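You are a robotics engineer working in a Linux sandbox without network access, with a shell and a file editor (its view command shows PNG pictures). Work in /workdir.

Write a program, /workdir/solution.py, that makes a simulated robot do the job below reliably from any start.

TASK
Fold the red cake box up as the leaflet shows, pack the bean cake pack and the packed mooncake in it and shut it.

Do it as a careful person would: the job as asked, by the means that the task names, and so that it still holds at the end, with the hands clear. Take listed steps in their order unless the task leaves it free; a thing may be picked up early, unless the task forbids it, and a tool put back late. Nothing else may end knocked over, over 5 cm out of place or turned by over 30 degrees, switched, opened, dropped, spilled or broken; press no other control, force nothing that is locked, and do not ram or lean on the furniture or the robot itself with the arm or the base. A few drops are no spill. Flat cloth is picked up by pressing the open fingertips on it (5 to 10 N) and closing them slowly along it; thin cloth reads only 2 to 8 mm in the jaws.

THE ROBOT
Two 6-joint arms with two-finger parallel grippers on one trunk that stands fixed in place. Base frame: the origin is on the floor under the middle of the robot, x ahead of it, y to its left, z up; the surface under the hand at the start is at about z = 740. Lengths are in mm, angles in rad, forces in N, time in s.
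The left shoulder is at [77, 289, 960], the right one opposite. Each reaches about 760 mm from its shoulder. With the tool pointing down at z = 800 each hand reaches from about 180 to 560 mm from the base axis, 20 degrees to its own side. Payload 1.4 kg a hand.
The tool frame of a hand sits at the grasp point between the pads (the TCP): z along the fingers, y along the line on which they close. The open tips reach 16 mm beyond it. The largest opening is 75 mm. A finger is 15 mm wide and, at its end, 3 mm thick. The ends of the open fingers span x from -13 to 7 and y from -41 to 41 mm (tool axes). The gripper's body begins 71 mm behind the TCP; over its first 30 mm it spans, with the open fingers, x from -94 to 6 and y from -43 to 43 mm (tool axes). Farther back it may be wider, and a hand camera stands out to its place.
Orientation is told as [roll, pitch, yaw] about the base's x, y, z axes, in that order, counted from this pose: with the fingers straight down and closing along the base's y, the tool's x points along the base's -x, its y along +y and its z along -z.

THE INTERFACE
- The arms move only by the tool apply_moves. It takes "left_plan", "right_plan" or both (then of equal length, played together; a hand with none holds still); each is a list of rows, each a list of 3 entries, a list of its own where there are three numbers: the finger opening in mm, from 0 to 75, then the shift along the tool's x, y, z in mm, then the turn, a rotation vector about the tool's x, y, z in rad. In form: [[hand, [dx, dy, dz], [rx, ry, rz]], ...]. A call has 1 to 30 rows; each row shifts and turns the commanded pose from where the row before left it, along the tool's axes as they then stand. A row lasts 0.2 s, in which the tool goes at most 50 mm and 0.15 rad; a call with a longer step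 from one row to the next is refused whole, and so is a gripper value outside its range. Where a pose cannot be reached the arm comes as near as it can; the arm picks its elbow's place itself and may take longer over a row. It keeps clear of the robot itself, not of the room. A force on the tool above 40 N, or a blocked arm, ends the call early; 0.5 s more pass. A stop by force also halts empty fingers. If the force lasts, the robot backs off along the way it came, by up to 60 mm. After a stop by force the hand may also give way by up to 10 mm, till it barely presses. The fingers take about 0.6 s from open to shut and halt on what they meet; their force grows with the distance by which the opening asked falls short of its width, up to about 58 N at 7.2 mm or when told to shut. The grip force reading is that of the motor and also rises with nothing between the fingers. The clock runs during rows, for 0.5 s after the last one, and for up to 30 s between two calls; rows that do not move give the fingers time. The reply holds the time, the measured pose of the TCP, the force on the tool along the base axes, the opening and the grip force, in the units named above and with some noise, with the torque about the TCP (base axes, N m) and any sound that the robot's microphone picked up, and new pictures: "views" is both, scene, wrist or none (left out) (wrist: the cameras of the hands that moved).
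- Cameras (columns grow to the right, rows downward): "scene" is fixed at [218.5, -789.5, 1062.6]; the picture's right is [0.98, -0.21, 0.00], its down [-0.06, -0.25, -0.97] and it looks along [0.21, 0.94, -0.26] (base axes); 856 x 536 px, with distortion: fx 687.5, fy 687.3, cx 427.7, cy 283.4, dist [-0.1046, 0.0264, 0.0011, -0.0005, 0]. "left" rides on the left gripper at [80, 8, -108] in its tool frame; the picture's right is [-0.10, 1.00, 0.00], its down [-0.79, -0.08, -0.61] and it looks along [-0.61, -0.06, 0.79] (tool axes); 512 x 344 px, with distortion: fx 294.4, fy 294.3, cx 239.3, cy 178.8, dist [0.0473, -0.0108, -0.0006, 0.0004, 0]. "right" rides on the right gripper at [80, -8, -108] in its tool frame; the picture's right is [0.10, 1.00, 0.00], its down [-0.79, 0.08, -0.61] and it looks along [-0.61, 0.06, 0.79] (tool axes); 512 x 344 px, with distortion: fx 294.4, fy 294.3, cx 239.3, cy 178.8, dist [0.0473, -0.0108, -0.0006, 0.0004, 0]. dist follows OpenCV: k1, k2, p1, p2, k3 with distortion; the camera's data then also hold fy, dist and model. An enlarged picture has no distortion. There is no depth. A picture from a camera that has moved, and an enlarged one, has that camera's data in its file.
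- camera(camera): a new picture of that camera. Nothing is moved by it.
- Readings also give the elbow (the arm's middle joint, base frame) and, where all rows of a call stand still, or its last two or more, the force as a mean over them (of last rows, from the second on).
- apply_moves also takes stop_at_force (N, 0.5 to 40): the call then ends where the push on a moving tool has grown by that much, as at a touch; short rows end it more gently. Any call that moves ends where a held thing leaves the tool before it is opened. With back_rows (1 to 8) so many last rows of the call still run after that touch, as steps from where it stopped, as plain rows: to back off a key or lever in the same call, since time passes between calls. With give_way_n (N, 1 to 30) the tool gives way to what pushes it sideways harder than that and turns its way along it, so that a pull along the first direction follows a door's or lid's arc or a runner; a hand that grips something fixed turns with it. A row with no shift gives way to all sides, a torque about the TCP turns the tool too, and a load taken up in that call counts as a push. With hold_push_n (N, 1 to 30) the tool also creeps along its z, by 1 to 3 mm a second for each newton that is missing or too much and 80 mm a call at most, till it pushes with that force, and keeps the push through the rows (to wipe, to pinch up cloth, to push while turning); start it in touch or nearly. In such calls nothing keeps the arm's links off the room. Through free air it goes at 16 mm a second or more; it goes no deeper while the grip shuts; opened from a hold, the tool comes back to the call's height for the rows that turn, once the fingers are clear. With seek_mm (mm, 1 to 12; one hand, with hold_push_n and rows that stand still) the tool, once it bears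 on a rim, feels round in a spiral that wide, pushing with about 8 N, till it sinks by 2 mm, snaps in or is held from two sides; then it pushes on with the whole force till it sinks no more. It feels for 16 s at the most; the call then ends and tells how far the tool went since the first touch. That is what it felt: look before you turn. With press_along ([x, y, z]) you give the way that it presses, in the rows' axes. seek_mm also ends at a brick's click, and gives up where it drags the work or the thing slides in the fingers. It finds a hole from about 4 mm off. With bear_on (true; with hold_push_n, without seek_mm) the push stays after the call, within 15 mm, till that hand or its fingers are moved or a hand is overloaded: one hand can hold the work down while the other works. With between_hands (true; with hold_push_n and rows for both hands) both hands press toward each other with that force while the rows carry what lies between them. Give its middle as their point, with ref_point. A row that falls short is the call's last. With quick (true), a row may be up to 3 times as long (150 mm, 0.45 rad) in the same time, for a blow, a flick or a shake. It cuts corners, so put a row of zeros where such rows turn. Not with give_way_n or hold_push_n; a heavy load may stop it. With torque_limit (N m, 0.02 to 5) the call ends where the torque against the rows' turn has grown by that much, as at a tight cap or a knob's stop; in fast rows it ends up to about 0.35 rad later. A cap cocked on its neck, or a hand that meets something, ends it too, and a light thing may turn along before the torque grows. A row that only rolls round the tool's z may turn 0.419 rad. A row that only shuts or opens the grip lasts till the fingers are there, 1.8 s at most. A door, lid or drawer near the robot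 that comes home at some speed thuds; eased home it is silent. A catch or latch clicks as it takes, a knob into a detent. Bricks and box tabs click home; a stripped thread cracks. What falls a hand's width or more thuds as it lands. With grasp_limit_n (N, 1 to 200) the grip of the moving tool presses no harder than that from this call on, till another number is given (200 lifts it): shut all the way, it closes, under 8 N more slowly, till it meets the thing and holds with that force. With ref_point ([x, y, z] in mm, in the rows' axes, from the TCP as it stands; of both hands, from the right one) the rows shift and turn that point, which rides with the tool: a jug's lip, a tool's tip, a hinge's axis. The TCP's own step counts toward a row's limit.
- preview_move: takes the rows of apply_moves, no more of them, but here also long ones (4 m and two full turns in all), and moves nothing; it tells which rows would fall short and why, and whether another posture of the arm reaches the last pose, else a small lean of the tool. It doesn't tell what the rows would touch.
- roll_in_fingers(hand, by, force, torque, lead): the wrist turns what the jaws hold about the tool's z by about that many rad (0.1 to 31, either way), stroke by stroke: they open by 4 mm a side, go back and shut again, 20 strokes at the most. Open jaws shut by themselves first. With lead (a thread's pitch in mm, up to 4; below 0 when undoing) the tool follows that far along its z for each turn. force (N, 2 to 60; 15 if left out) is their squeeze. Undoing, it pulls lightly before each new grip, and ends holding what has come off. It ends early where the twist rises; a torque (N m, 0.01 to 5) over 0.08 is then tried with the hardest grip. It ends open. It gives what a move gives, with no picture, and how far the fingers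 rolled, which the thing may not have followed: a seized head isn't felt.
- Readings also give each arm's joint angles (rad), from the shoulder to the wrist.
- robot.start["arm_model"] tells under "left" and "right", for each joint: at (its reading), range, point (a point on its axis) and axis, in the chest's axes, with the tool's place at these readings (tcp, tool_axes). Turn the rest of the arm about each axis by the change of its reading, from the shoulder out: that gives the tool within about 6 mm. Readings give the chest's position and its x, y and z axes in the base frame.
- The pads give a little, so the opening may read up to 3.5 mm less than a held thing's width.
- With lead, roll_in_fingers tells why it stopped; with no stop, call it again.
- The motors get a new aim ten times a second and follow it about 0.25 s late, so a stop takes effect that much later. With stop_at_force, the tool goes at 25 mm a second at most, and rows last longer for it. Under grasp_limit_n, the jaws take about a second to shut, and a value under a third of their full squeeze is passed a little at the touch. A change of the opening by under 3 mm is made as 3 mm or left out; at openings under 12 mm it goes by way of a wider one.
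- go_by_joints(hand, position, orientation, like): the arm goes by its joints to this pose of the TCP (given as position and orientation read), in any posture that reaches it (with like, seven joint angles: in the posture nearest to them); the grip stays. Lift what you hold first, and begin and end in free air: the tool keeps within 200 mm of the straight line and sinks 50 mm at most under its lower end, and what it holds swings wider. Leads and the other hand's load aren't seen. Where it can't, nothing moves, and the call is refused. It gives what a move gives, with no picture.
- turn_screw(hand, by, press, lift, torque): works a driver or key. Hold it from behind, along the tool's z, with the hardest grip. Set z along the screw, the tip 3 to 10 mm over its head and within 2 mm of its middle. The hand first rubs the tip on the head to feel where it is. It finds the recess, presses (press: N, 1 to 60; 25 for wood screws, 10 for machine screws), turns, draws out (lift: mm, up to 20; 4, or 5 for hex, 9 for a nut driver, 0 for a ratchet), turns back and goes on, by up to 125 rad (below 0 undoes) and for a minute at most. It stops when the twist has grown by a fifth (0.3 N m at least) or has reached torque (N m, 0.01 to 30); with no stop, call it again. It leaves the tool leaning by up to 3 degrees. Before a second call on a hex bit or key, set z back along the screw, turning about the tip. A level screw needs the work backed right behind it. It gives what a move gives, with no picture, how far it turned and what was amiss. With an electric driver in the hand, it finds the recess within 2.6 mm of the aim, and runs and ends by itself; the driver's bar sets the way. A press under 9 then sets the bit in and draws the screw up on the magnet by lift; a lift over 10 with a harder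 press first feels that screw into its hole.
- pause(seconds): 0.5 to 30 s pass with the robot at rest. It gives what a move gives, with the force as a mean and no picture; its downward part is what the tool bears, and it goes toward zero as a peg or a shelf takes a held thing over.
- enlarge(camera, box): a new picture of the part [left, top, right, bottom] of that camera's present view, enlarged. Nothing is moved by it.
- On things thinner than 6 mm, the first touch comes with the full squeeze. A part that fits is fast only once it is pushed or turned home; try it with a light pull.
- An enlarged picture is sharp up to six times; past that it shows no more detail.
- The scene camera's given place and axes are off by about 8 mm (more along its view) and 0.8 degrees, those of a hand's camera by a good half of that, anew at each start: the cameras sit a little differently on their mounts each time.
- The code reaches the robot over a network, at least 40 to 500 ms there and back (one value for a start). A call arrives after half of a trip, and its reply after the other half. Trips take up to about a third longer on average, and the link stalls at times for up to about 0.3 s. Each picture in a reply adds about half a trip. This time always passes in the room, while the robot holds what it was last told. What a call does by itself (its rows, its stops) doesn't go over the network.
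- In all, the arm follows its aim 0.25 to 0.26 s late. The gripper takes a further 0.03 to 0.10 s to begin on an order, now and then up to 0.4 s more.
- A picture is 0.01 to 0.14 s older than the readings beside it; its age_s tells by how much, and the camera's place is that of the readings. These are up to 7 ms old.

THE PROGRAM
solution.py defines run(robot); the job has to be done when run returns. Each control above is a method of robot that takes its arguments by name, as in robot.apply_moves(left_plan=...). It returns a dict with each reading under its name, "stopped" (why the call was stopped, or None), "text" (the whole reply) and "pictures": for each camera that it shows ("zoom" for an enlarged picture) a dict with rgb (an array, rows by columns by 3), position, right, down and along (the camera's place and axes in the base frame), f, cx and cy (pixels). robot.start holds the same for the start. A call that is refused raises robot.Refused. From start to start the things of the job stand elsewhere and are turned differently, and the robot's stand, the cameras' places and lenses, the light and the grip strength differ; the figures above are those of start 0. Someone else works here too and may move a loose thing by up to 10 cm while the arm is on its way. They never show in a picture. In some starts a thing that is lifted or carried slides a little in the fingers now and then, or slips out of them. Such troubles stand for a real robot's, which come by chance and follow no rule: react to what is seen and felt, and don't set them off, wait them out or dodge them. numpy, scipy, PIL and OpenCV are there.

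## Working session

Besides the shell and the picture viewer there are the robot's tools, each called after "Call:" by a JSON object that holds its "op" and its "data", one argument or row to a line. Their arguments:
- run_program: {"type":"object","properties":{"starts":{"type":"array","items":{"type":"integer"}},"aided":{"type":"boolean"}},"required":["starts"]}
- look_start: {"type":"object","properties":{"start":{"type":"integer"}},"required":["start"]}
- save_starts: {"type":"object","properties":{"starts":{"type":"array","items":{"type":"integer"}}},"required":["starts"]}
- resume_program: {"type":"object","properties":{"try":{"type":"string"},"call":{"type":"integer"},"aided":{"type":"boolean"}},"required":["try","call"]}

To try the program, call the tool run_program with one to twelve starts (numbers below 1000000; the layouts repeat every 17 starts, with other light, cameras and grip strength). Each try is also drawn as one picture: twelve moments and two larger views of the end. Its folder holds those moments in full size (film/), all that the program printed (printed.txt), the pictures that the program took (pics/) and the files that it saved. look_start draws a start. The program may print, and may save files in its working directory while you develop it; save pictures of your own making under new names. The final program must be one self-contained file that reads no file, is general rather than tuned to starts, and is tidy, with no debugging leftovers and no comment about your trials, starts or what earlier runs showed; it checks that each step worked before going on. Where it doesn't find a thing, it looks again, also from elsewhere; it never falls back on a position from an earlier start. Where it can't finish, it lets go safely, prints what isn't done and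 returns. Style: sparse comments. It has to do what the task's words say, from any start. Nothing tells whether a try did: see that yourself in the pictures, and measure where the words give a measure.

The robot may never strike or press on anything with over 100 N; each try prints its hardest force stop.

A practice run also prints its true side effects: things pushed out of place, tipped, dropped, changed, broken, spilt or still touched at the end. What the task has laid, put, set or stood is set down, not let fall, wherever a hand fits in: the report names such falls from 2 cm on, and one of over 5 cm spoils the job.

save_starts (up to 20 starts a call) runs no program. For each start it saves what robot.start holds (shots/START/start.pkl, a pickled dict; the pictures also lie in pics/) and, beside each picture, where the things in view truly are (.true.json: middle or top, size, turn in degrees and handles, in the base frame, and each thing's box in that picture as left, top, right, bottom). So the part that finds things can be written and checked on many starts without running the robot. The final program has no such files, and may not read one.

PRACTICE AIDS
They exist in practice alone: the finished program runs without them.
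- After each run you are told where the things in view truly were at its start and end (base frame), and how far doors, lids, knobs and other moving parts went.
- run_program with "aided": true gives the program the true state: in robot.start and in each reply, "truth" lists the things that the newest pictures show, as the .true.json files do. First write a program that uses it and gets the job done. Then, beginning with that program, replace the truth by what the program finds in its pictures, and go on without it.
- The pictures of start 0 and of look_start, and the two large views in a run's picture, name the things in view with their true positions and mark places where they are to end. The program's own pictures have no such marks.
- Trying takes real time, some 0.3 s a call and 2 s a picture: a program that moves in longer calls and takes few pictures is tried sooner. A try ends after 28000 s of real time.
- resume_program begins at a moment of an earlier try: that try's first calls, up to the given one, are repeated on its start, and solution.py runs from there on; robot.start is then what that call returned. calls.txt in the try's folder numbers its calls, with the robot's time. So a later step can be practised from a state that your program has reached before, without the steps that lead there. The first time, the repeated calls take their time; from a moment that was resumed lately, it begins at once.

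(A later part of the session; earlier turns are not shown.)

```bash
cd /workdir; cat dev/src/e_items.py dev/src/g_run.py
```

```text
# ---------------------------------------------------------------- the cakes

def prism(outline, height):
    return np.array([(x, y, z) for x, y in outline for z in (0, height)])


def patches(mask):
    opened = cv2.morphologyEx(np.uint8(mask), cv2.MORPH_OPEN, np.ones((3, 3)))
    return cv2.morphologyEx(opened, cv2.MORPH_CLOSE, np.ones((7, 7))) > 0


class Cake:
    """`width` is where the jaws take it, `period` the turn after which it looks the same."""

    def __init__(self, name, width, period, brown, *solids):
        self.name, self.width, self.period, self.brown, self.solids = name, width, period, brown, solids

    def outline(self, shot, camera, place):
        mask = np.zeros(shot.rgb.shape[:2], np.uint8)
        for solid in self.solids:
            pixels = shot.project(camera, apply(flat(*place), solid))
            cv2.fillConvexPoly(mask, cv2.convexHull(np.int32(16 * np.clip(pixels, -999, 999))), 1, shift=4)
        return mask

    def sightings(self, shot, camera, last):
        """Scores and places at which the cake's outline fits a patch of its colour. Glare and the fingers count as unknown."""
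        r, g, b = np.moveaxis(shot.rgb, 2, 0)
        red, brown = is_red(shot.rgb), r - g > 0.42 * (r - b)
        warm = patches((r - b > 0.04 * (r + b) + 4) & (g - b > 0.025 * (r + g + 12)) & ~red)
        own = patches(warm & (brown == self.brown))
        vote = np.float32(np.select([own, warm, red | (b - r > 0.08 * (r + b) + 4)], [1, 0.7, -1], 0))

        def cover(place):
            mask = self.outline(shot, camera, place)
            return cv2.mean(vote, mask)[0] * cv2.countNonZero(mask)

        seeds = [] if last is None else [last[:2]]
        for stats, centre in list(zip(*cv2.connectedComponentsWithStats(np.uint8(own))[2:]))[1:]:
            ray = camera[:3, :3] @ [*(centre - shot.centre) / shot.focal, 1]
            seed = (camera[:3, 3] + ray * (TABLE + 10 - camera[2, 3]) / min(ray[2], -0.01))[:2]
            area = self.outline(shot, camera, [*seed, 0]).sum()
            if ray[2] < -0.3 and (seed < [700, 300]).all() and area > 300 and 0.4 < stats[cv2.CC_STAT_AREA] / area < 2.6:
                seeds.append(seed)
        for seed in seeds:
            place = max((climb(cover, np.r_[seed, yaw]) for yaw in range(0, self.period, 45)), key=cover)
            mask = self.outline(shot, camera, place)
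            ring = cv2.dilate(mask, np.ones((13, 13))) > cv2.dilate(mask, np.ones((5, 5)))
            corners, within = shot.project(camera, apply(flat(*place), self.solids[0])), warm & (mask > 0)
            if not shot.inside(corners, -18).all() or within.sum() <= 100:
                continue
            if ((r - b) / (r + b + 12))[within].mean() > 0.1 and (brown[within].mean() > 0.33) == self.brown:
                yield vote[mask > 0].mean() - own[ring].mean(), place


def climb(score, place):
    best, steps = score(place), np.vstack([np.eye(3), -np.eye(3)]) * [1, 1, 2]
    for size in (8, 4, 2, 1, 0.5):
        for _ in range(12):
            value, trial = max(((score(p), p) for p in place + size * steps), key=lambda t: t[0])
            if value <= best:
                break
            best, place = value, trial
    return place


BEAN = Cake('bean cake pack', 48, 180, False, prism(rectangle(-37.5, 37.5, -24, 24), 20))
MOONCAKE = Cake('packed mooncake', 55, 90, True, prism(rectangle(-26.5, 26.5, -26.5, 26.5), 2),
                prism(22 * np.transpose(cos_sin(np.arange(0, 360, 30))), 18))
LEAN, GENTLE = 25, 6


def see_cake(rig, cake, shots):
    """Glare may hide a part of the cake, so a weaker match will do where it was last seen."""
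    last = rig.cakes.get(cake)
    found = [(score + 0.33 * (last is not None and np.linalg.norm(place[:2] - last[:2]) < 25), place)
             for shot in shots for score, place in cake.sightings(shot, rig.belief.camera(shot)[0], last)]
    score, place = max(found, key=lambda seen: seen[0], default=(0, None))
    if score > 0.7:
        rig.cakes[cake] = place
    return score > 0.7


def in_box(rig, cake):
    """The cake's place in the box's frame, or None if it lies outside."""
    place = offset_to(rig, rig.cakes[cake])
    return place if rig.locked and (np.abs(place[:2]) < [60, 80]).all() else None


def look_down(rig, x, y):
    """Beside the standing lid, the hand keeps to the front."""
    near_lid = [v > -200 for v in (rig.planned(RIGHT)[1, 3], y - rig.belief.place[1])]
    x = np.clip(x, 330, rig.belief.place[0] - 20 if rig.locked and near_lid[1] else 480)
    M = inv(rig.box) @ flat(x, y, 0) @ viewing(RIGHT, 0, 10, 0, (0, 0, 0), 320)
    via = [pose(-100, -200, M[2, 3], 0, 5)] if rig.locked and near_lid[0] != near_lid[1] else []
    rig.go({RIGHT: via + [Way(M, opening=75), Way()], LEFT: inv(rig.box) @ flat(330, 300, 0) @ pose(0, 0, 220, -30)})
    return rig.shoot([RIGHT])


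def locate(rig, cake):
    last, box = [rig.cakes[cake][:2]] if cake in rig.cakes else [], rig.belief.place[:2]
    for x, y in last + [box - [0, 0 if rig.locked else 200], (330, -100), (480, -150), (480, -330), (330, -330), (400, -230)]:
        with suppress(Stopped):
            if see_cake(rig, cake, look_down(rig, x, y)):
                return
    raise Trouble(f'the {cake.name} is not to be found')


def grasp(rig, place, lean, z=0):
    return inv(rig.box) @ flat(*place) @ pose(5, 0, z, 0, -lean)


def choose_grasp(rig, cake, leans):
    x, y, yaw = rig.cakes[cake]
    yaws = sorted(np.arange(-110 + (yaw + 110) % cake.period, 130, cake.period), key=lambda yaw: abs(yaw - 10))
    for lean in leans:
        for yaw in yaws:
            M = grasp(rig, (x, y, yaw), lean)
            if rig.reaches(RIGHT, shift(M, z=60), M, shift(M, -10, 0, -14)):
                return M, lean
    return None, None


def release(rig, opening):
    rig.grip(RIGHT, opening)
    rig.grip(RIGHT, opening, 1, grasp_limit_n=200)


def holds(rig, cake):
    return abs(rig.gap(RIGHT) - cake.width) < 5


def take(rig, cake, leans, attempt):
    """Looks again on the way down, since the cake may be moved. Gives the hand's lean and height."""
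    def astray():
        seen = see_cake(rig, cake, rig.shoot([RIGHT]))
        u, v, yaw = xy_yaw(inv(flat(*aimed)) @ flat(*rig.cakes[cake]))
        if not seen and not attempt:
            raise Stopped(f'the {cake.name} is out of sight')
        return abs(u) > 14 or abs(v) > 5 or abs((yaw + cake.period / 2) % cake.period - cake.period / 2) > 8

    for _ in range(5):
        aimed, (M, lean) = rig.cakes[cake], choose_grasp(rig, cake, leans)
        if M is None:
            raise Stopped(f'the {cake.name} is out of reach')
        rig.go({RIGHT: [Way(shift(M, z=np.clip(rig.planned(RIGHT)[2, 3], 38, 80)), opening=75), shift(M, z=38), Way()]})
        if astray():
            continue
        rig.go({RIGHT: [shift(M, z=12), Way()]}, step=8)
        if not astray():
            break
        rig.go({RIGHT: shift(M, z=38)})
    else:
        raise Stopped(f'the {cake.name} does not lie between the fingers')
    rig.go({RIGHT: Way(M, -3 * UP)}, step=6)
    z = rig.tip(RIGHT)[2, 3] + 5
    rig.go({RIGHT: [shift(M, z=z + 1), Way()]})
    for _ in range(5):
        gap = rig.gap(RIGHT)
        rig.grip(RIGHT, 0, grasp_limit_n=GENTLE)
        if gap - rig.gap(RIGHT) < 0.5:
            break
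    if not holds(rig, cake):
        raise Stopped(f'the fingers have missed the {cake.name}')
    return lean, z


def carry_cake(rig, cake, ways, M):
    """Sets the cake down at M, or back where it was if the way is barred."""
    home = rig.planned(RIGHT)
    try:
        rig.go({RIGHT: [shift(home, z=32)] + ways + [shift(M, z=14)]}, carrying=True, step=20)
        rig.go({RIGHT: [M, Way(shift(M, z=-3), -1.5 * UP)]}, carrying=True, step=6)
    except Stopped:
        if holds(rig, cake):
            here = rig.planned(RIGHT)
            rig.go({RIGHT: [shift(here, z=100 - here[2, 3]), shift(home, z=100), shift(home, z=10), home]}, step=15)
        else:
            rig.cakes[cake] = xy_yaw(rig.box @ rig.tip(RIGHT))
        raise
    M = shift(M, z=rig.tip(RIGHT)[2, 3] + 1 - M[2, 3])
    rig.go({RIGHT: M})
    release(rig, cake.width + 9)
    M = M @ frame(origin=[0, 0, -40])
    rig.go({RIGHT: [M, shift(M, -15, 0, 70)]}, step=15)


def bare_table(rig, points):
    """For points on the table's plane: 1 where the first pictures showed its blue, -1 where something else, 0 if unseen."""
    blueness = []
    for shot in rig.table_shots:
        pixels = shot.project(rig.belief.camera(shot)[0], np.dstack([points, np.full(points.shape[:2], TABLE)]))
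        rgb = shot.colours(pixels)
        value = (rgb[..., 2] - rgb[..., 0]) / (rgb[..., 2] + rgb[..., 0] + 12)
        blueness.append(np.where(shot.inside(pixels) & ~is_hand(rgb) & ~is_red(rgb), value, np.nan))
    best, worst = np.fmax.reduce(blueness), np.fmin.reduce(blueness)
    blue = (best > 0.5 * np.nanpercentile(best, 75)) & (worst > -0.15)
    return np.where(np.isnan(best), 0, np.where(blue, 1, -1))


def table_edge(rig):
    x = rig.belief.place[0]
    points = np.moveaxis(np.mgrid[150:x + 100:4, -350:350:10], 0, -1)
    rows = bare_table(rig, points).sum(1)
    return points[np.cumsum(np.r_[0, rows[:-1]]).argmin(), 0, 0]


def free_spot(rig, cake, limit):
    """The nearest bit of bare table to the right of the work."""
    spots = np.mgrid[345:501:15, limit - 25:limit - 190:-15].reshape(2, -1).T
    disc = np.array([(x, y) for x in range(-60, 61, 15) for y in range(-60, 61, 15) if np.hypot(x, y) < 65])
    cost = np.linalg.norm(spots - rig.cakes[cake][:2], axis=1) + 3000 * (bare_table(rig, spots[:, None] + disc) < 1).mean(1)
    for other, place in rig.cakes.items():
        cost += 3000 * (np.linalg.norm(spots - place[:2], axis=1) < 110) * (other is not cake)
    return spots[cost.argmin()]


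def draw_out(rig, cake):
    """Feels for the table, then draws a cake that lies too near the trunk outward under a light touch."""
    x, y, _ = rig.cakes[cake]
    if x > 300:
        raise Trouble(f'the {cake.name} is out of reach')
    M = inv(rig.box) @ flat(max(x + 5, 210), y, 0) @ pose(0, 0, 0, 0, 5)
    rig.go({RIGHT: [Way(shift(M, 65, 0, 60), opening=16), shift(M, 65, 0, 20)]})
    rig.go({RIGHT: Way(shift(M, 65), -3 * UP)}, step=6)
    M = shift(M, z=rig.tip(RIGHT)[2, 3] + 20)
    rig.go({RIGHT: [shift(M, 65, 0, 15), shift(M, z=15)]})
    rig.go({RIGHT: [M, Way(M, -2 * UP), Way(shift(M, 70), np.array([1, 0, -2])), shift(M, 70, 0, 50)]}, step=6)
    rig.cakes[cake][0] += 50


def set_aside(rig, cake, limit):
    """Brings the cake to the right of `limit`, and to where it can be taken as packing needs."""
    def attempt(number):
        leans = (LEAN, 12, 35, 0, -10)
        if choose_grasp(rig, cake, leans)[0] is None or number > 1 and rig.cakes[cake][0] < 270:
            return draw_out(rig, cake)
        lean, z = take(rig, cake, leans, number)
        place = [*free_spot(rig, cake, limit), 0]
        M = grasp(rig, place, lean, z)
        carry_cake(rig, cake, [shift(M, z=32)], M)
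        rig.cakes[cake] = np.array(place)

    def handy():
        locate(rig, cake)
        return in_box(rig, cake) is not None or rig.cakes[cake][1] < limit and choose_grasp(rig, cake, [LEAN])[0] is not None

    ensure(rig, f'setting the {cake.name} aside', handy, attempt, 5)


def pack(rig, cake, v):
    def attempt(number):
        z = take(rig, cake, [LEAN], number)[1] + 3
        ways = [pose(u, v, z + up, 0, -LEAN) for u, v, up in ((-16, -185, 32), (-16, -170, 95), (-16, v, 95), (-3, v, 55))]
        carry_cake(rig, cake, ways, pose(9, v, z, 0, -LEAN))
        rig.cakes[cake] = xy_yaw(rig.box @ flat(4, v, 0, 0))

    def packed():
        set_aside(rig, cake, rig.belief.place[1] - 170)
        return in_box(rig, cake) is not None

    ensure(rig, f'packing the {cake.name}', packed, attempt, 5)


def make_room(rig, side):
    """Pushes the bean cake pack toward a side wall, but short of where the lid's wing comes down. Gives its inner edge."""
    def span():
        return side * apply(flat(*offset_to(rig, rig.cakes[BEAN]), 0), BEAN.solids[0])[:, 1]

    def attempt(_):
        u, v, _ = offset_to(rig, rig.cakes[BEAN])
        first, last = (pose(np.clip(u, -15, 9), side * v, 13, 0, -LEAN) for v in (span().min() - 12, 65 - np.ptp(span())))
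        rig.go({RIGHT: [Way(shift(first, -25, 0, 95), opening=0), shift(first, -12, 0, 50), first]}, step=15)
        rig.go({RIGHT: [Way(last, np.array([0, side, 0])), Way(), shift(last, 0, -10 * side, 3)]}, step=4)
        rig.go({RIGHT: [shift(last, -12, -10 * side, 50), shift(last, -25, -10 * side, 95)]}, step=15)
        locate(rig, BEAN)

    ensure(rig, 'making room in the box', lambda: span().min() > 7 or span().max() > 65, attempt)
    return span().min()


def pack_cakes(rig):
    pack(rig, BEAN, 18)
    side = LEFT if in_box(rig, BEAN)[1] > -20 else RIGHT
    edge = make_room(rig, side)
    look(rig)
    pack(rig, MOONCAKE, side * np.clip(edge - 38, -30, -20))
    rig.belief.loosen(5, 0.3)
    look(rig)


# ---------------------------------------------------------------- the job

def work_places(rig):
    """Where the box stands for each stage: within reach, on the table, and short of the leaflet."""
    (x, y, _), edge = rig.belief.place, table_edge(rig)
    y, built = np.clip(y, 100, 135), max(edge + 90, 400)
    near = min(max(x, min(x + 20, 260)), max(320, edge + 50))
    return (near, y, 0), (max(370, edge + 142), y, 0), (max(built, 414), 115, 0), (built, 60, 0)


def prepare(rig):
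    shots = survey(rig)
    rig.table_shots = shots
    rig.places = work_places(rig)
    for cake in (BEAN, MOONCAKE):
        see_cake(rig, cake, shots)
    for cake in (BEAN, MOONCAKE):
        set_aside(rig, cake, rig.places[2][1] - 335)
    look(rig)
    drag_blank(rig, rig.places[0])
    calibrate(rig)


STEPS = {'making room for the work': prepare, 'folding the box': fold_box, 'packing the cakes': pack_cakes,
         'shutting the box': shut_box}


def run(robot):
    rig = Rig(robot)
    for k, step in enumerate(STEPS.values()):
        try:
            step(rig)
        except (Trouble, robot.Refused, np.linalg.LinAlgError) as trouble:
            with suppress(robot.Refused):
                back_off(rig)
            print(f'Gave up ({trouble}). Not done: {", ".join(list(STEPS)[k:])}.')
            return
    print('The box is folded, packed and shut.')
```

```bash
cd /workdir; cat dev/src/d_fold.py
```

```text
# ---------------------------------------------------------------- getting ready

def survey(rig):
    """Finds the flat blank, and learns from it how the cameras sit."""
    def pictures(*views):
        shots = []
        for view in views:
            with suppress(Stopped):
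                rig.go({s: [viewing(s, *view), Way()] for s in HAND})
            shots += rig.shoot()
        return shots

    belief = rig.belief
    belief.moved([330, 0, 0], 0)
    shots = pictures((0, 15, 0, (60, 150, 0), 420), (-40, 10, 0, (20, 130, 0), 420), (20, 10, 10, (60, 300, 0), 420))
    for s in HAND:
        with suppress(Trouble):
            belief.see_fingertips([shot for shot in shots if shot.s == s])
    if not belief.find_blank(shots):
        shots = pictures((0, 0, 0, (140, 140, 0), 420), (-20, 20, 0, (-30, 200, 0), 380), (30, 5, 20, (100, 380, 0), 420))
        if not belief.find_blank(shots):
            raise Trouble('the flat box is not to be found')
    return shots


def calibrate(rig):
    """Looks at the blank from postures like those of the work, to learn each arm's errors."""
    for s in HAND:
        for view in ((-90, -20, 0, (0, -10, 0), 300), (-90, 0, 30, (60, 40, 0), 300), (-90, 10, -15, (0, 40, 0), 300),
                     (-45, 0, 0, (60, 20, 0), 240), (0, 15, 0, (50, 60, 0), 380), (30, 5, 0, (90, 80, 0), 260),
                     (30, 0, -40, (80, 20, 0), 330), (35, -12, -45, (170, 0, 45), 330), (0, -10, -15, (140, 80, 0), 260)):
            with suppress(Stopped):
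                rig.go({s: [shift(viewing(s, *view), max(330 - rig.belief.place[0], 0)), Way()]})
            rig.glance(s)
        rig.go({s: resting(s)})


def offset_to(rig, place):
    return xy_yaw(inv(rig.box) @ flat(*place))


def stands_at(rig, place, mm=15, degrees=5):
    return (np.abs(offset_to(rig, place)) < [mm, mm, degrees]).all()


def clear_of_trunk(rig):
    return np.clip(270 - rig.belief.place[0], 0, 40)


def shove(rig, place, press=8):
    """Both hands press on the flat side flaps and draw the blank along; it follows only in part."""
    offset = offset_to(rig, place)
    offset /= max(1, np.linalg.norm(offset[:2]) / 80, abs(offset[2]) / 14)
    grips = {s: leaning(s, clear_of_trunk(rig), 125, 3, 25, -80 - s * rig.belief.place[2]) for s in HAND}
    G, ways = flat(*offset * [1.3, 1.3, 1.7], 0), {}
    for s, M in grips.items():
        way = (G @ M - M)[:3, 3]
        force = 0.55 * press * way / max(np.linalg.norm(way), 10) - press * UP
        ways[s] = [M, Way(force=-press * UP), Way(force=force), Way(shift(M, *way), force), Way(force=-press * UP), Way(),
                   shift(M, *way + 70 * UP)]
    rig.go({s: [Way(shift(M, z=70), opening=0), shift(M, z=20)] for s, M in grips.items()})
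    rig.go(ways, step=12)
    rig.belief.moved(xy_yaw(rig.box @ flat(*offset, 0)), 5 + 0.2 * np.linalg.norm(offset[:2]) + abs(offset[2]))
    rig.belief.doubt(3, 'back')
    look(rig)


def drag_blank(rig, place, mm=12, degrees=5):
    ensure(rig, 'moving the blank', lambda: stands_at(rig, place, mm, degrees), lambda _: shove(rig, place), 8)


# ---------------------------------------------------------------- front and back wall

def press_on(rig, s, M, force=12, others={}):
    rig.go({s: [shift(M, z=5), Way(force=-5 * UP)], **others}, step=12)
    rig.go({s: Way(shift(M, z=rig.tip(s)[2, 3]), -force * UP)})


def lift_edge(rig, s, u, edge, length, top, lift, pitch, press):
    """Sets a pad against a flat flap's cut edge and swings the flap up by friction."""
    out = np.array([0, s, 0.0])

    def at(v, z):
        return rolled(s, [u, s * v, z], 8, pitch) @ frame(origin=-37.5 * out)

    def pad():
        return apply(rig.tip(s), 37.5 * out)[1:] * [s, 1]

    def arc(angle, clear=0):
        c, sn = cos_sin(angle)
        force = min(angle / 19, 1) * lift * (c * UP - sn * out) - 6 * (c * out + sn * UP)
        return Way(at(v - length + (length + clear) * c, z + (length + clear) * sn), force * (clear == 0))

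    rig.go({s: [Way(at(edge + 10, 50), opening=75), at(edge + 9, 14), Way()]})
    rig.glance(s)
    rig.go({s: [at(edge + 8, 3), Way(at(edge + 8, 0), -3 * UP)]}, step=6)
    z = pad()[1]
    rig.work(s, [Way(at(edge - 3, z), -3 * UP - 3 * out), Way(force=-3 * UP - 7 * out)], press, step=4)
    v, z = pad()
    if v < edge - 18:
        raise Stopped('the finger has slid over the edge')
    rig.work(s, [arc(a) for a in np.linspace(0, top, int(top / 6) + 2)], press, step=8)
    rig.work(s, [arc(top, 5), arc(top, 18), at(v + 12, z + length + 20)], press, step=10)


def bend_wing(rig, attempt):
    """A bend in the lid's left wing lets a finger get under the lid."""
    hold = leaning(RIGHT, 175, 45, 0, 30, -55)
    rig.go({LEFT: pose(198, 110, 70, 0, -8), RIGHT: Way(shift(hold, z=50), opening=0)})
    press_on(rig, RIGHT, hold)
    lift_edge(rig, LEFT, 198, 133, 56, 55 + 4 * attempt, 2, -8, 12)
    rig.go({RIGHT: [shift(hold, z=8), shift(hold, z=50)]})
    rig.belief.expect({'left wing': (18, 10)})
    rig.belief.loosen(5, 0.3)
    look(rig, 'left wing')


def bend_back(rig, attempt):
    hold, top = leaning(RIGHT, clear_of_trunk(rig), 35, 0, 32), 60 + 3 * attempt

    def wedge(v, z, force=0):
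        return Way(pose(198, v, z, 18, 0, -58), np.array([0, -force, 0]), 0)

    def arc(angle, force=0, v=55):
        c, s = cos_sin(angle)
        yaw, roll = np.interp(angle, [30, 70], [18, 0]), np.interp(angle, [40, 80], [-58, -45])
        return Way(pose(61.5 + 135 * c, v, 135 * s, yaw, 0, roll), force * np.array([-s, 0, c]))

    rig.go({RIGHT: [Way(), Way(shift(hold, z=50), opening=0)],
            LEFT: [pose(130, 200, 130, 10, -5, -30), wedge(160, 40), wedge(150, 15)]})
    rig.glance(LEFT)
    press_on(rig, RIGHT, hold, others={LEFT: [wedge(140, 6), wedge(135, 5)]})
    rig.work(LEFT, [wedge(100, 5, 1), wedge(80, 8, 2), wedge(55, 14, 3)], counter=1.3, step=8)
    rig.go({LEFT: [arc(a, 1.2) for a in np.linspace(10, top, 6)]}, step=12)
    rig.go({LEFT: [arc(a) for a in np.linspace(top - 15, 15, 3)] + [arc(15, v=160), pose(130, 200, 130, 10, -5, -30)]})
    rig.go({RIGHT: [shift(hold, z=8), shift(hold, z=60)]})
    rig.belief.expect({'back': (28, 12), 'left wing': (25, 8), 'lid': (0, 2)})
    rig.belief.loosen(8, 0.5)
    look(rig, 'back')


def bend_front(rig, attempt):
    """With the front wall held on the table, lifting the rest by the lid breaks in its crease."""
    hold, back, top = leaning(RIGHT, -98, 35, 0, 32), rig.belief['back'], 60 + 4 * attempt

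    def arc(tilt, angle, force=0, v=58):
        (c, s), (c2, s2) = cos_sin(tilt), cos_sin(tilt + angle)
        yaw, roll = np.interp(tilt + angle, [45, 90], [28, 0]), np.interp(tilt + angle, [50, 90], [-60, -45])
        return Way(pose(-61.5 + 123 * c + 90 * c2, v, max(123 * s + 90 * s2, 6), yaw, 0, roll), force * np.array([-s2, 0, c2]), 0)

    rig.go({RIGHT: [Way(), Way(shift(hold, z=50), opening=0)], LEFT: [pose(110, 200, 120, 10, 0, -35), arc(0, back - 16, v=170)]})
    press_on(rig, RIGHT, hold, others={LEFT: [arc(0, back - 16, v=100), arc(0, back - 16)]})
    rig.go({LEFT: [arc(0, back - 4)] + [arc(t, back + min(t, 22) - 4, 1) for t in np.linspace(10, top, 6)]}, step=15)
    rig.go({LEFT: [arc(t, back - 4) for t in np.linspace(top - 10, 20, 4)]}, step=20)
    rig.go({RIGHT: [shift(hold, z=z) for z in (5, 15, 30, 70)],
            LEFT: [arc(12, back - 4), arc(5, back - 6), arc(0, back - 16), arc(0, back - 16, v=170)]}, step=15)
    rig.go({LEFT: pose(90, 200, 130, 10, 0, -35)})
    rig.belief.expect({'front': (24, 10), 'back': (back - 4, 7)})
    rig.belief.loosen(10, 1)
    look(rig, 'front', 'back')


def overfold(rig, arc, angle, top, press):
    """Pushes ever harder till the wall has gone to `top`: it springs back by nearly half."""
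    for force in (6, 9, 12, 14, 16, 18):
        if angle() > top - 2:
            break
        rig.work(LEFT, [arc(min(angle() + 6, top + 2), force)], press, 0, step=4)


def raise_front(rig, attempt):
    hold, start = leaning(RIGHT, 18, 55, 0, 33), min(rig.belief['front'], 80)

    def arc(angle, force=0):
        c, s = cos_sin(angle)
        low, r = lookup(angle, [70, 100], [(20, 68), (0, 52)])
        M = pose(-61.5 - r * c - 5 * s, 45, max(r * s - low, 6) + 1.5 - 4 * min(c, 0), -90, -25)
        return Way(M, force * (angle > start + 5) * np.array([s, 0, c]), 0)

    def angle():
        u, _, z = rig.tip(LEFT)[:3, 3]
        return 180 - np.degrees(np.arctan2(z - 1.5, u + 61.5) - 4.5 / np.hypot(z, u + 61.5))

    first = arc(start).pose
    rig.go({LEFT: Way(shift(first, -12, 0, 70), opening=0), RIGHT: Way(shift(hold, z=70), opening=0)})
    press_on(rig, RIGHT, hold, 13)
    rig.go({LEFT: [shift(first, -12), shift(first, -10)]}, step=12)
    rig.work(LEFT, [arc(a, 2.5) for a in np.arange(start, 91, 10)], 13, step=8)
    rig.work(LEFT, [arc(a, 3.5) for a in range(100, 141, 10)], step=8)
    overfold(rig, arc, angle, 157 + 4 * attempt, 10)
    rig.work(LEFT, [arc(a) for a in range(140, 79, -15)] + [pose(-95, 45, 100, -90, -25)], step=12)
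    rig.go({RIGHT: [shift(hold, z=6), shift(hold, z=100)]})
    rig.belief.expect({'front': (85, 12), 'left front ear': (-25, 14), 'right front ear': (-25, 14)})
    rig.belief.doubt(5, 'back')
    rig.belief.loosen(10, 0.5)
    look(rig, 'front')


def raise_back(rig, attempt):
    hold, start = pose(-15, -125, 0, 0, 0, 38), min(rig.belief['back'], 78)

    def arc(angle, force=0, r=162, inward=0, v=60):
        c, s = cos_sin(angle)
        t = np.interp(r, [50, 162], [1, 0])
        yaw, roll = np.interp(angle, [20, 75], [35, 0]) - 25 * t, np.interp(angle, [50, 90], [-58, -45]) + 12 * t
        M = pose(61.5 + r * c + 4 * t * s, v - 10 * t, max(r * s, 6) + t * (1.5 - 4 * c), yaw, 0, roll)
        return Way(M, force * np.array([-s, 0, c]) - inward * np.array([c, 0, s]), 0)

    def angle():
        u, _, z = rig.tip(LEFT)[:3, 3]
        return np.degrees(np.arctan2(z - 1.5, u - 61.5) + 4 / np.hypot(z, u - 61.5))

    rig.go({RIGHT: [Way(shift(hold, z=110), opening=0), shift(hold, z=30)],
            LEFT: [pose(100, 200, 130, 20, 0, -40), arc(start - 12, v=170)]})
    press_on(rig, RIGHT, hold, 9)
    rig.go({LEFT: [arc(start - 12, v=100), arc(start - 12)]})
    rig.work(LEFT, [arc(a, 1.1) for a in np.linspace(start, 130, 11)], 9, step=15)
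    rig.work(LEFT, [arc(132 if r > 90 else 135, 200 / r, r, 120 / r) for r in (140, 120, 100, 80, 65, 50)], 9, step=9)
    overfold(rig, lambda a, force: arc(a, force, 50), angle, 157 + 4 * attempt, 9)
    rig.go({LEFT: [arc(a, r=r) for a, r in np.linspace((angle(), 50), (80, 150), 8)] + [arc(70, v=170)]}, step=20)
    rig.go({RIGHT: [shift(hold, z=6), shift(hold, z=110)], LEFT: [Way(), pose(40, 200, 160, 0, -5, -30)]})
    rig.belief.expect({'back': (85, 12), 'left back ear': (-25, 14), 'right back ear': (-25, 14),
                       'lid': (0, 5), 'left wing': (25, 8)})
    rig.belief.loosen(10, 0.5)
    look(rig, 'back')


# ---------------------------------------------------------------- ears and side walls

def let_go(rig):
    s = rig.holder
    if s:
        M = rig.planned(s)
        rig.go({s: shift(M, v=-3 * s)})
        rig.grip(s, 30)
        rig.go({s: [shift(M, 0, 5 * s, 42), shift(M, 0, 28 * s, 75), shift(M, 0, 85 * s, 110), resting(s)]})
        rig.holder = None
        rig.belief.loosen(8, 0.3)
        look(rig)


def hold_box(rig, s):
    """Pinches the front wall and bears down on it."""
    M = leaning(s, -61.5, 40, 38, 35)
    for _ in range(3):
        if rig.holder == s:
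            return
        let_go(rig)
        rig.go({s: [Way(shift(M, 0, 30 * s, 85), opening=50), shift(M, 0, 8 * s, 40), M, Way()]}, step=15)
        rig.grip(s, 0)
        rig.go({s: Way(shift(M, z=-1), -8 * UP)})
        rig.holder = s
        rig.belief.expect({'front': (90, 4)})
        rig.belief.loosen(5, 0.5)
        if 0.5 < rig.gap(s) < 7:
            look(rig)
        else:
            let_go(rig)
    if rig.holder != s:
        raise Trouble('holding the box')


def carry_box(rig, s, place):
    def attempt(_):
        hold_box(rig, s)
        G, M = flat(*offset_to(rig, place), 0), shift(rig.planned(s), z=1)
        rig.go({s: [M] + [between(np.eye(4), G, t) @ M for t in fractions(3)] + [Way(force=-8 * UP)],
                -s: [Way()] + [between(np.eye(4), G, t) @ rig.planned(-s) for t in fractions(3)]}, step=15)
        rig.belief.moved(place, 8)
        look(rig)

    ensure(rig, 'moving the box', lambda: stands_at(rig, place, 12, 7), attempt)


def fold_ear(rig, s, wall):
    name, end = f'{HAND[s]} {wall} ear', 1 if wall == 'back' else -1
    upright, start = rig.belief[wall] - 3, min(rig.belief[name], 60)
    turns = ([(30, 0, -58), (45, 15, -45), (45, 15, -45), (60, 15, -45)] if wall == 'back' else
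             [(-115, -30, 30), (-115, -30, 30), (-105, -45, 5), (-105, -45, 0)])

    def arc(angle, clear=5, force=0, r=45, up=0):
        F = fold({wall: upright, name: angle})[name]
        u, v, z = apply(F, [end * 79.5, s * (85 + r), -clear])
        return Way(sided(s, u, s * v, z + up, *lookup(angle, [20, 50, 120, 150], turns)), force * F[:3, 2], 0)

    via = sided(s, 20, 200, 130, 20, 0, -45) if wall == 'back' else sided(s, -50, 200, 110, -80, -15)
    outside = 90 if wall == 'back' else 68
    rig.go({s: [via, arc(start, 10, r=outside + 10, up=70), arc(start, 16, r=outside), arc(start, 16)]})
    rig.go({s: [arc(a, force=1.2) for a in np.linspace(start, 90, 9)] + [arc(a, force=1.5) for a in range(105, 160, 15)]
            + [arc(160, force=2.5)]}, step=10)
    rig.go({s: Way(shift(rig.planned(s), 8 * end, -2 * s), np.array([3.5 * end, -0.5 * s, 0]))}, step=6)
    rig.go({s: [arc(a) for a in range(130, 69, -15)] + [arc(70, 25), arc(70, 50, up=60), via]}, step=15)
    rig.belief.expect({name: (70, 35), wall: (rig.belief[wall], 4)})
    rig.belief.loosen(4, 0.5)
    look(rig, name)


def nudge_back(rig, s, way, angle):
    """The back wall's crease has some slack, within which a light push on the wing sets it."""
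    start, lid, via = rig.belief['back'], rig.belief['lid'], sided(s, 40, 200, 160, 20, 0, -45)

    def at(back, v=112):
        u, _, z = spot({'back': back, 'lid': lid}, 'lid', 196, 0, -6 * way)
        return sided(s, u, v, z, 20, 0, -50)

    rig.go({s: [Way(via, opening=0), at(start - 11 * way, 175), at(start - 11 * way)]})
    rig.go({s: [at(angle), Way()]}, step=6)
    rig.go({s: [at(angle - 10 * way), at(angle - 10 * way, 175), via]}, step=12)
    rig.belief.expect({'back': (87, 5), 'lid': (lid, 2)})
    look(rig, 'back')


def tilt_front(rig, angle):
    G = fold({'front': angle})['front'] @ inv(fold({'front': rig.belief['front']})['front'])
    rig.go({rig.holder: [Way(G @ rig.planned(rig.holder), -8 * UP), Way(force=-8 * UP)]})
    rig.belief.expect({'front': (angle, 3)})
    rig.belief.loosen(2, 0.3)
    look(rig, 'front')


def flatten_wing(rig):
    def at(wing, lid, clear=5):
        return pose(*spot({'back': 88, 'lid': lid, 'left wing': wing}, 'left wing', 198, 122, clear), 20, 0, -50)

    wing, lid, via = rig.belief['left wing'], rig.belief['lid'], pose(0, 190, 150, 20, 0, -45)
    rig.go({LEFT: [Way(via, opening=0), shift(at(wing, lid), -20, 50), at(wing, lid, 15)]})
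    rig.go({LEFT: [Way(at(wing, lid), np.array([0.5, 0, 0])), Way(at(0, -14), np.array([2, 0, 0])),
                   Way(at(-25, -20), np.array([2, -0.5, 0]))]}, step=8)
    rig.go({LEFT: [at(0, -8), at(10, -4, 20), shift(at(10, -4, 20), 0, 50), via]}, step=15)
    rig.belief.expect({'left wing': (5, 10), 'lid': (-6, 6)})
    look(rig, 'left wing')


def bend_side(rig, s, attempt):
    rig.go({s: sided(s, -35, 200, 100, 0, -6)})
    lift_edge(rig, s, -35, 227.5, 68, 65, 2.8, -6, 8)
    rig.belief.expect({HAND[s] + ' inner': (18, 10), HAND[s] + ' top': (0, 3), HAND[s] + ' outer': (0, 2)})
    rig.belief.loosen(4, 0.5)
    look(rig, HAND[s] + ' inner')


SIDE, SIDE_U, SIDE_PITCH = ('outer', 'top', 'inner'), -22, -18


def on_side(s, angles, r, roll, opening=0, push=0, pull=0):
    """The inner finger's tip on the side's inner wall, r from its crease."""
    names = [f'{HAND[s]} {part}' for part in SIDE]
    F = fold(dict(zip(names, angles)))[names[2]]
    M = rolled(s, apply(F, [SIDE_U, s * (163.1 + r), -2 if opening else -3]), roll, SIDE_PITCH)
    return Way(M @ frame(origin=[0, s * (opening / 2 + min(opening, 1.5)), 0]), push * F[:3, 2] + pull * s * F[:3, 1], opening)


def swing_side_up(rig, s):
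    rig.go({s: [Way(sided(s, SIDE_U, 260, 60, 0, 0, -30), opening=0), sided(s, SIDE_U, 245, 15, 0, 0, -50)]})
    ways = [on_side(s, *way) for way in (
        ((0, 12, 30), 28, 52, 0, 1), ((15, 15, 38), 25, 50, 0, 2), ((30, 16, 36), 22, 47, 10, 2),
        ((45, 14, 33), 19, 42, 35, 2), ((60, 13, 33), 19, 38, 52, 2), ((75, 14, 33), 19, 35, 52, 2))]
    rig.work(s, [sided(s, SIDE_U, 205, 7, 0, 0, -50)] + ways, 8, 0.8, step=10, smooth=True)


def bend_outer(rig, s):
    """A first swing of the side takes the ears along, which may tip the back wall."""
    swing_side_up(rig, s)
    rig.work(s, on_side(s, (90, 14, 33), 19, 32, 52, 2), 8, 0.8, step=6)
    away = on_side(s, (35, 0, 10), 19, 40, 52).pose
    rig.work(s, [on_side(s, (60, 5, 20), 19, 38, 52), away, shift(away, 0, 55 * s, 30)], 8, step=15)
    rig.belief.expect({HAND[s] + ' outer': (42, 10), HAND[s] + ' top': (0, 3), HAND[s] + ' inner': (20, 8), 'back': (84, 6)})
    rig.belief.doubt(4, HAND[s] + ' front ear', HAND[s] + ' back ear')
    look(rig, HAND[s] + ' outer', 'back')


def roll_side(rig, s):
    """Pushing close to the crease, with a pull, makes the narrow top strip bend before the inner wall does."""
    swing_side_up(rig, s)
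    for step, ways in ((6, [((90, 17, 38), 19, 32, 52, 3, 1), ((90, 42, 48), 19, 28, 52, 8, 1.5)]),
                       (4, [((90, 70, 50), 19, 22, 52, 8, 5)]), (4, [((90, 100, 50), 20, 14, 48, 7, 7)])):
        rig.work(s, [on_side(s, *way) for way in ways], 8, 0.8, step=step, smooth=True)


def bend_top(rig, s):
    """Pushes a side that has sprung back upright, feels its way up onto the top strip and bears down on that."""
    def at(v, z, push=0, press=0, lean=30):
        return Way(leaning(s, -8, v, z, lean), np.array([0, -s * push, -press]), 0)

    rig.go({s: [at(200, 100), at(155, 42)]})
    rig.work(s, [at(125, 44, 1), at(93, 58, 2.5)], 8, 0.8, step=6)
    corner = s * rig.tip(s)[1, 3] - 10
    for z in range(70, 92, 3):
        rig.work(s, at(corner, z, 2.5), 8, 0.8, step=6)
        if s * rig.tip(s)[1, 3] < corner + 3:
            break
    z = rig.tip(s)[2, 3]
    rig.work(s, [at(corner, z - 2, 2.5, 8), at(corner - 1, z - 3, 2.5, 10, 0), at(corner - 2, z - 7, 3, 27, 0)], 8, 0.8, step=6)
    rig.work(s, [at(corner, z, 3), at(130, 65), at(160, 70), at(200, 110)], 8, step=15)


def catch_side(rig, s):
    """Gets a side that has sprung back between the jaws; the outer finger raises it."""
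    def at(v, z, roll, opening, push=0):
        M = rolled(s, [SIDE_U, s * v, z], roll, SIDE_PITCH) @ frame(origin=[0, -s * opening / 2, 0])
        return Way(M, np.array([0, -s * push, 0]), opening)

    bend_top(rig, s)
    rig.go({s: [at(200, 100, 40, 75), at(155, 42, 48, 75)]})
    rig.work(s, [at(125, 42, 48, 75, 1), at(92, 52, 40, 70, 2.5), at(92, 47, 20, 55, 2.5)], 8, 0.8, step=8, smooth=True)


def lock_side(rig, s):
    """Rolls the side's inner wall over the ears, squeezes it home and presses the tabs into their slots."""
    names, u, pitch = [f'{HAND[s]} {part}' for part in SIDE], SIDE_U, SIDE_PITCH
    rig.heard = ''
    (roll_side if rig.belief[names[1]] + rig.belief[names[2]] < 75 else catch_side)(rig, s)
    for step, ways in ((5, [((90, 95, 55), 36, 4, 46, 3, 4), ((90, 88, 60), 50, -8, 46, 3, 1)]),
                       (3, [((90, 80, 75), 50, -8, 34, 3, -2), ((90, 75, 90), 50, -8, 26, 2, -3),
                            ((90, 72, 105), 50, -7, 15, 1, -3)])):
        rig.work(s, [on_side(s, *way) for way in ways], 8, 0.8, step=step, smooth=True)
    M = sided(s, u, 85, 24, 0, pitch)
    rig.go({s: [Way(M, opening=0)] + [Way()] * 3})
    v = rig.tip(s)[1, 3]
    rig.grip(s, 0, grasp_limit_n=9)
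    rig.go({s: [Way(M, -10 * UP), Way(shift(M, z=-14), -18 * UP)]}, step=4)
    rig.go({s: shift(M, z=-10)})
    clicked, M = 'click' in rig.heard, pose(u + 12, v - 3 * s, 74, 0, pitch)
    rig.grip(s, 24 if clicked else 70, grasp_limit_n=200)
    rig.go({s: [shift(M, -8, 2 * s, -20), shift(M, z=16)]})
    if clicked:
        rig.grip(s, 0)
        rig.go({s: [M, Way(M, -4 * UP)]}, step=5)
        if rig.tip(s)[2, 3] > 62:
            rig.go({s: Way(M, -23 * UP)})
        rig.go({s: [M, shift(M, 0, 10 * s, 40)]})
        rig.locked.add(s)
        rig.belief.fix({**dict(zip(names, (90, 92, 87))), HAND[s] + ' front ear': 90, HAND[s] + ' back ear': 90})
        rig.belief.expect({'front': (90, 1.5), 'back': (90, 1.5)})
        if -s in rig.locked:
            rig.belief.fix({'front': 90, 'back': 89.5})
    else:
        rig.belief.expect({**dict(zip(names, ((50, 12), (37, 8), (65, 20)))), 'back': (rig.belief['back'], 4)})
    rig.belief.expect({'lid': (rig.belief['lid'], 3)})
    rig.belief.loosen(6, 0.5)
    look(rig)


def build_side(rig, s, place, attempt):
    """The side's top strip only passes between front and back wall while neither leans in, nor far out."""
    belief, side, aims = rig.belief, HAND[s], {1: 85, -1: 92}

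    def hold():
        carry_box(rig, -s, place)
        hold_box(rig, -s)

    def held(action, *args):
        hold()
        action(rig, *args)

    def clear_wing(most):
        ensure(rig, 'flattening the wing', lambda: s == RIGHT or belief['left wing'] < most, lambda _: held(flatten_wing))

    def upright(*walls):
        return all(85 < belief[wall] < 90.2 for wall in walls)

    def set_walls(_):
        hold()
        if not upright('back'):
            way = 1 if belief['back'] < 88 else -1
            nudge_back(rig, s, way, aims[way])
            aims[way] += np.clip(88 - belief['back'], -4, 5)
        if not upright('front'):
            tilt_front(rig, 87.5)

    clear_wing(14)
    for wall in ('back', 'front'):
        ear = f'{side} {wall} ear'
        ensure(rig, f'folding the {ear}', lambda: belief[ear] > 74, lambda _: held(fold_ear, s, wall))
    ensure(rig, f'bending the {side} side', lambda: sum(belief[f'{side} {part}'] for part in SIDE) > 13,
           lambda n: held(bend_side, s, n))
    clear_wing(7)
    if not rig.locked:
        ensure(rig, f'raising the {side} side', lambda: belief[side + ' outer'] > 25, lambda _: held(bend_outer, s))
        with suppress(Trouble):
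            ensure(rig, 'setting the walls upright', lambda: rig.holder and upright('front', 'back'), set_walls, 6)
    elif attempt:
        held(tilt_front, 87)
    hold_box(rig, -s)
    lock_side(rig, s)


def fold_box(rig):
    belief, (near, far, middle, last) = rig.belief, rig.places
    for what, crease, least, step, place in (
            ('bending the wing', 'left wing', 12, bend_wing, near), ('bending the back wall', 'back', 18, bend_back, near),
            ('bending the front wall', 'front', 16, bend_front, far), ('raising the front wall', 'front', 83, raise_front, far),
            ('raising the back wall', 'back', 83, raise_back, far)):
        def attempt(number):
            drag_blank(rig, place, 14, 7)
            step(rig, number)

        ensure(rig, what, lambda: belief[crease] > least, attempt, 5)
    for s in (RIGHT, LEFT):
        ensure(rig, f'locking the {HAND[s]} side', lambda: s in rig.locked, lambda n: build_side(rig, s, middle, n))
    carry_box(rig, RIGHT, last)
    let_go(rig)
```

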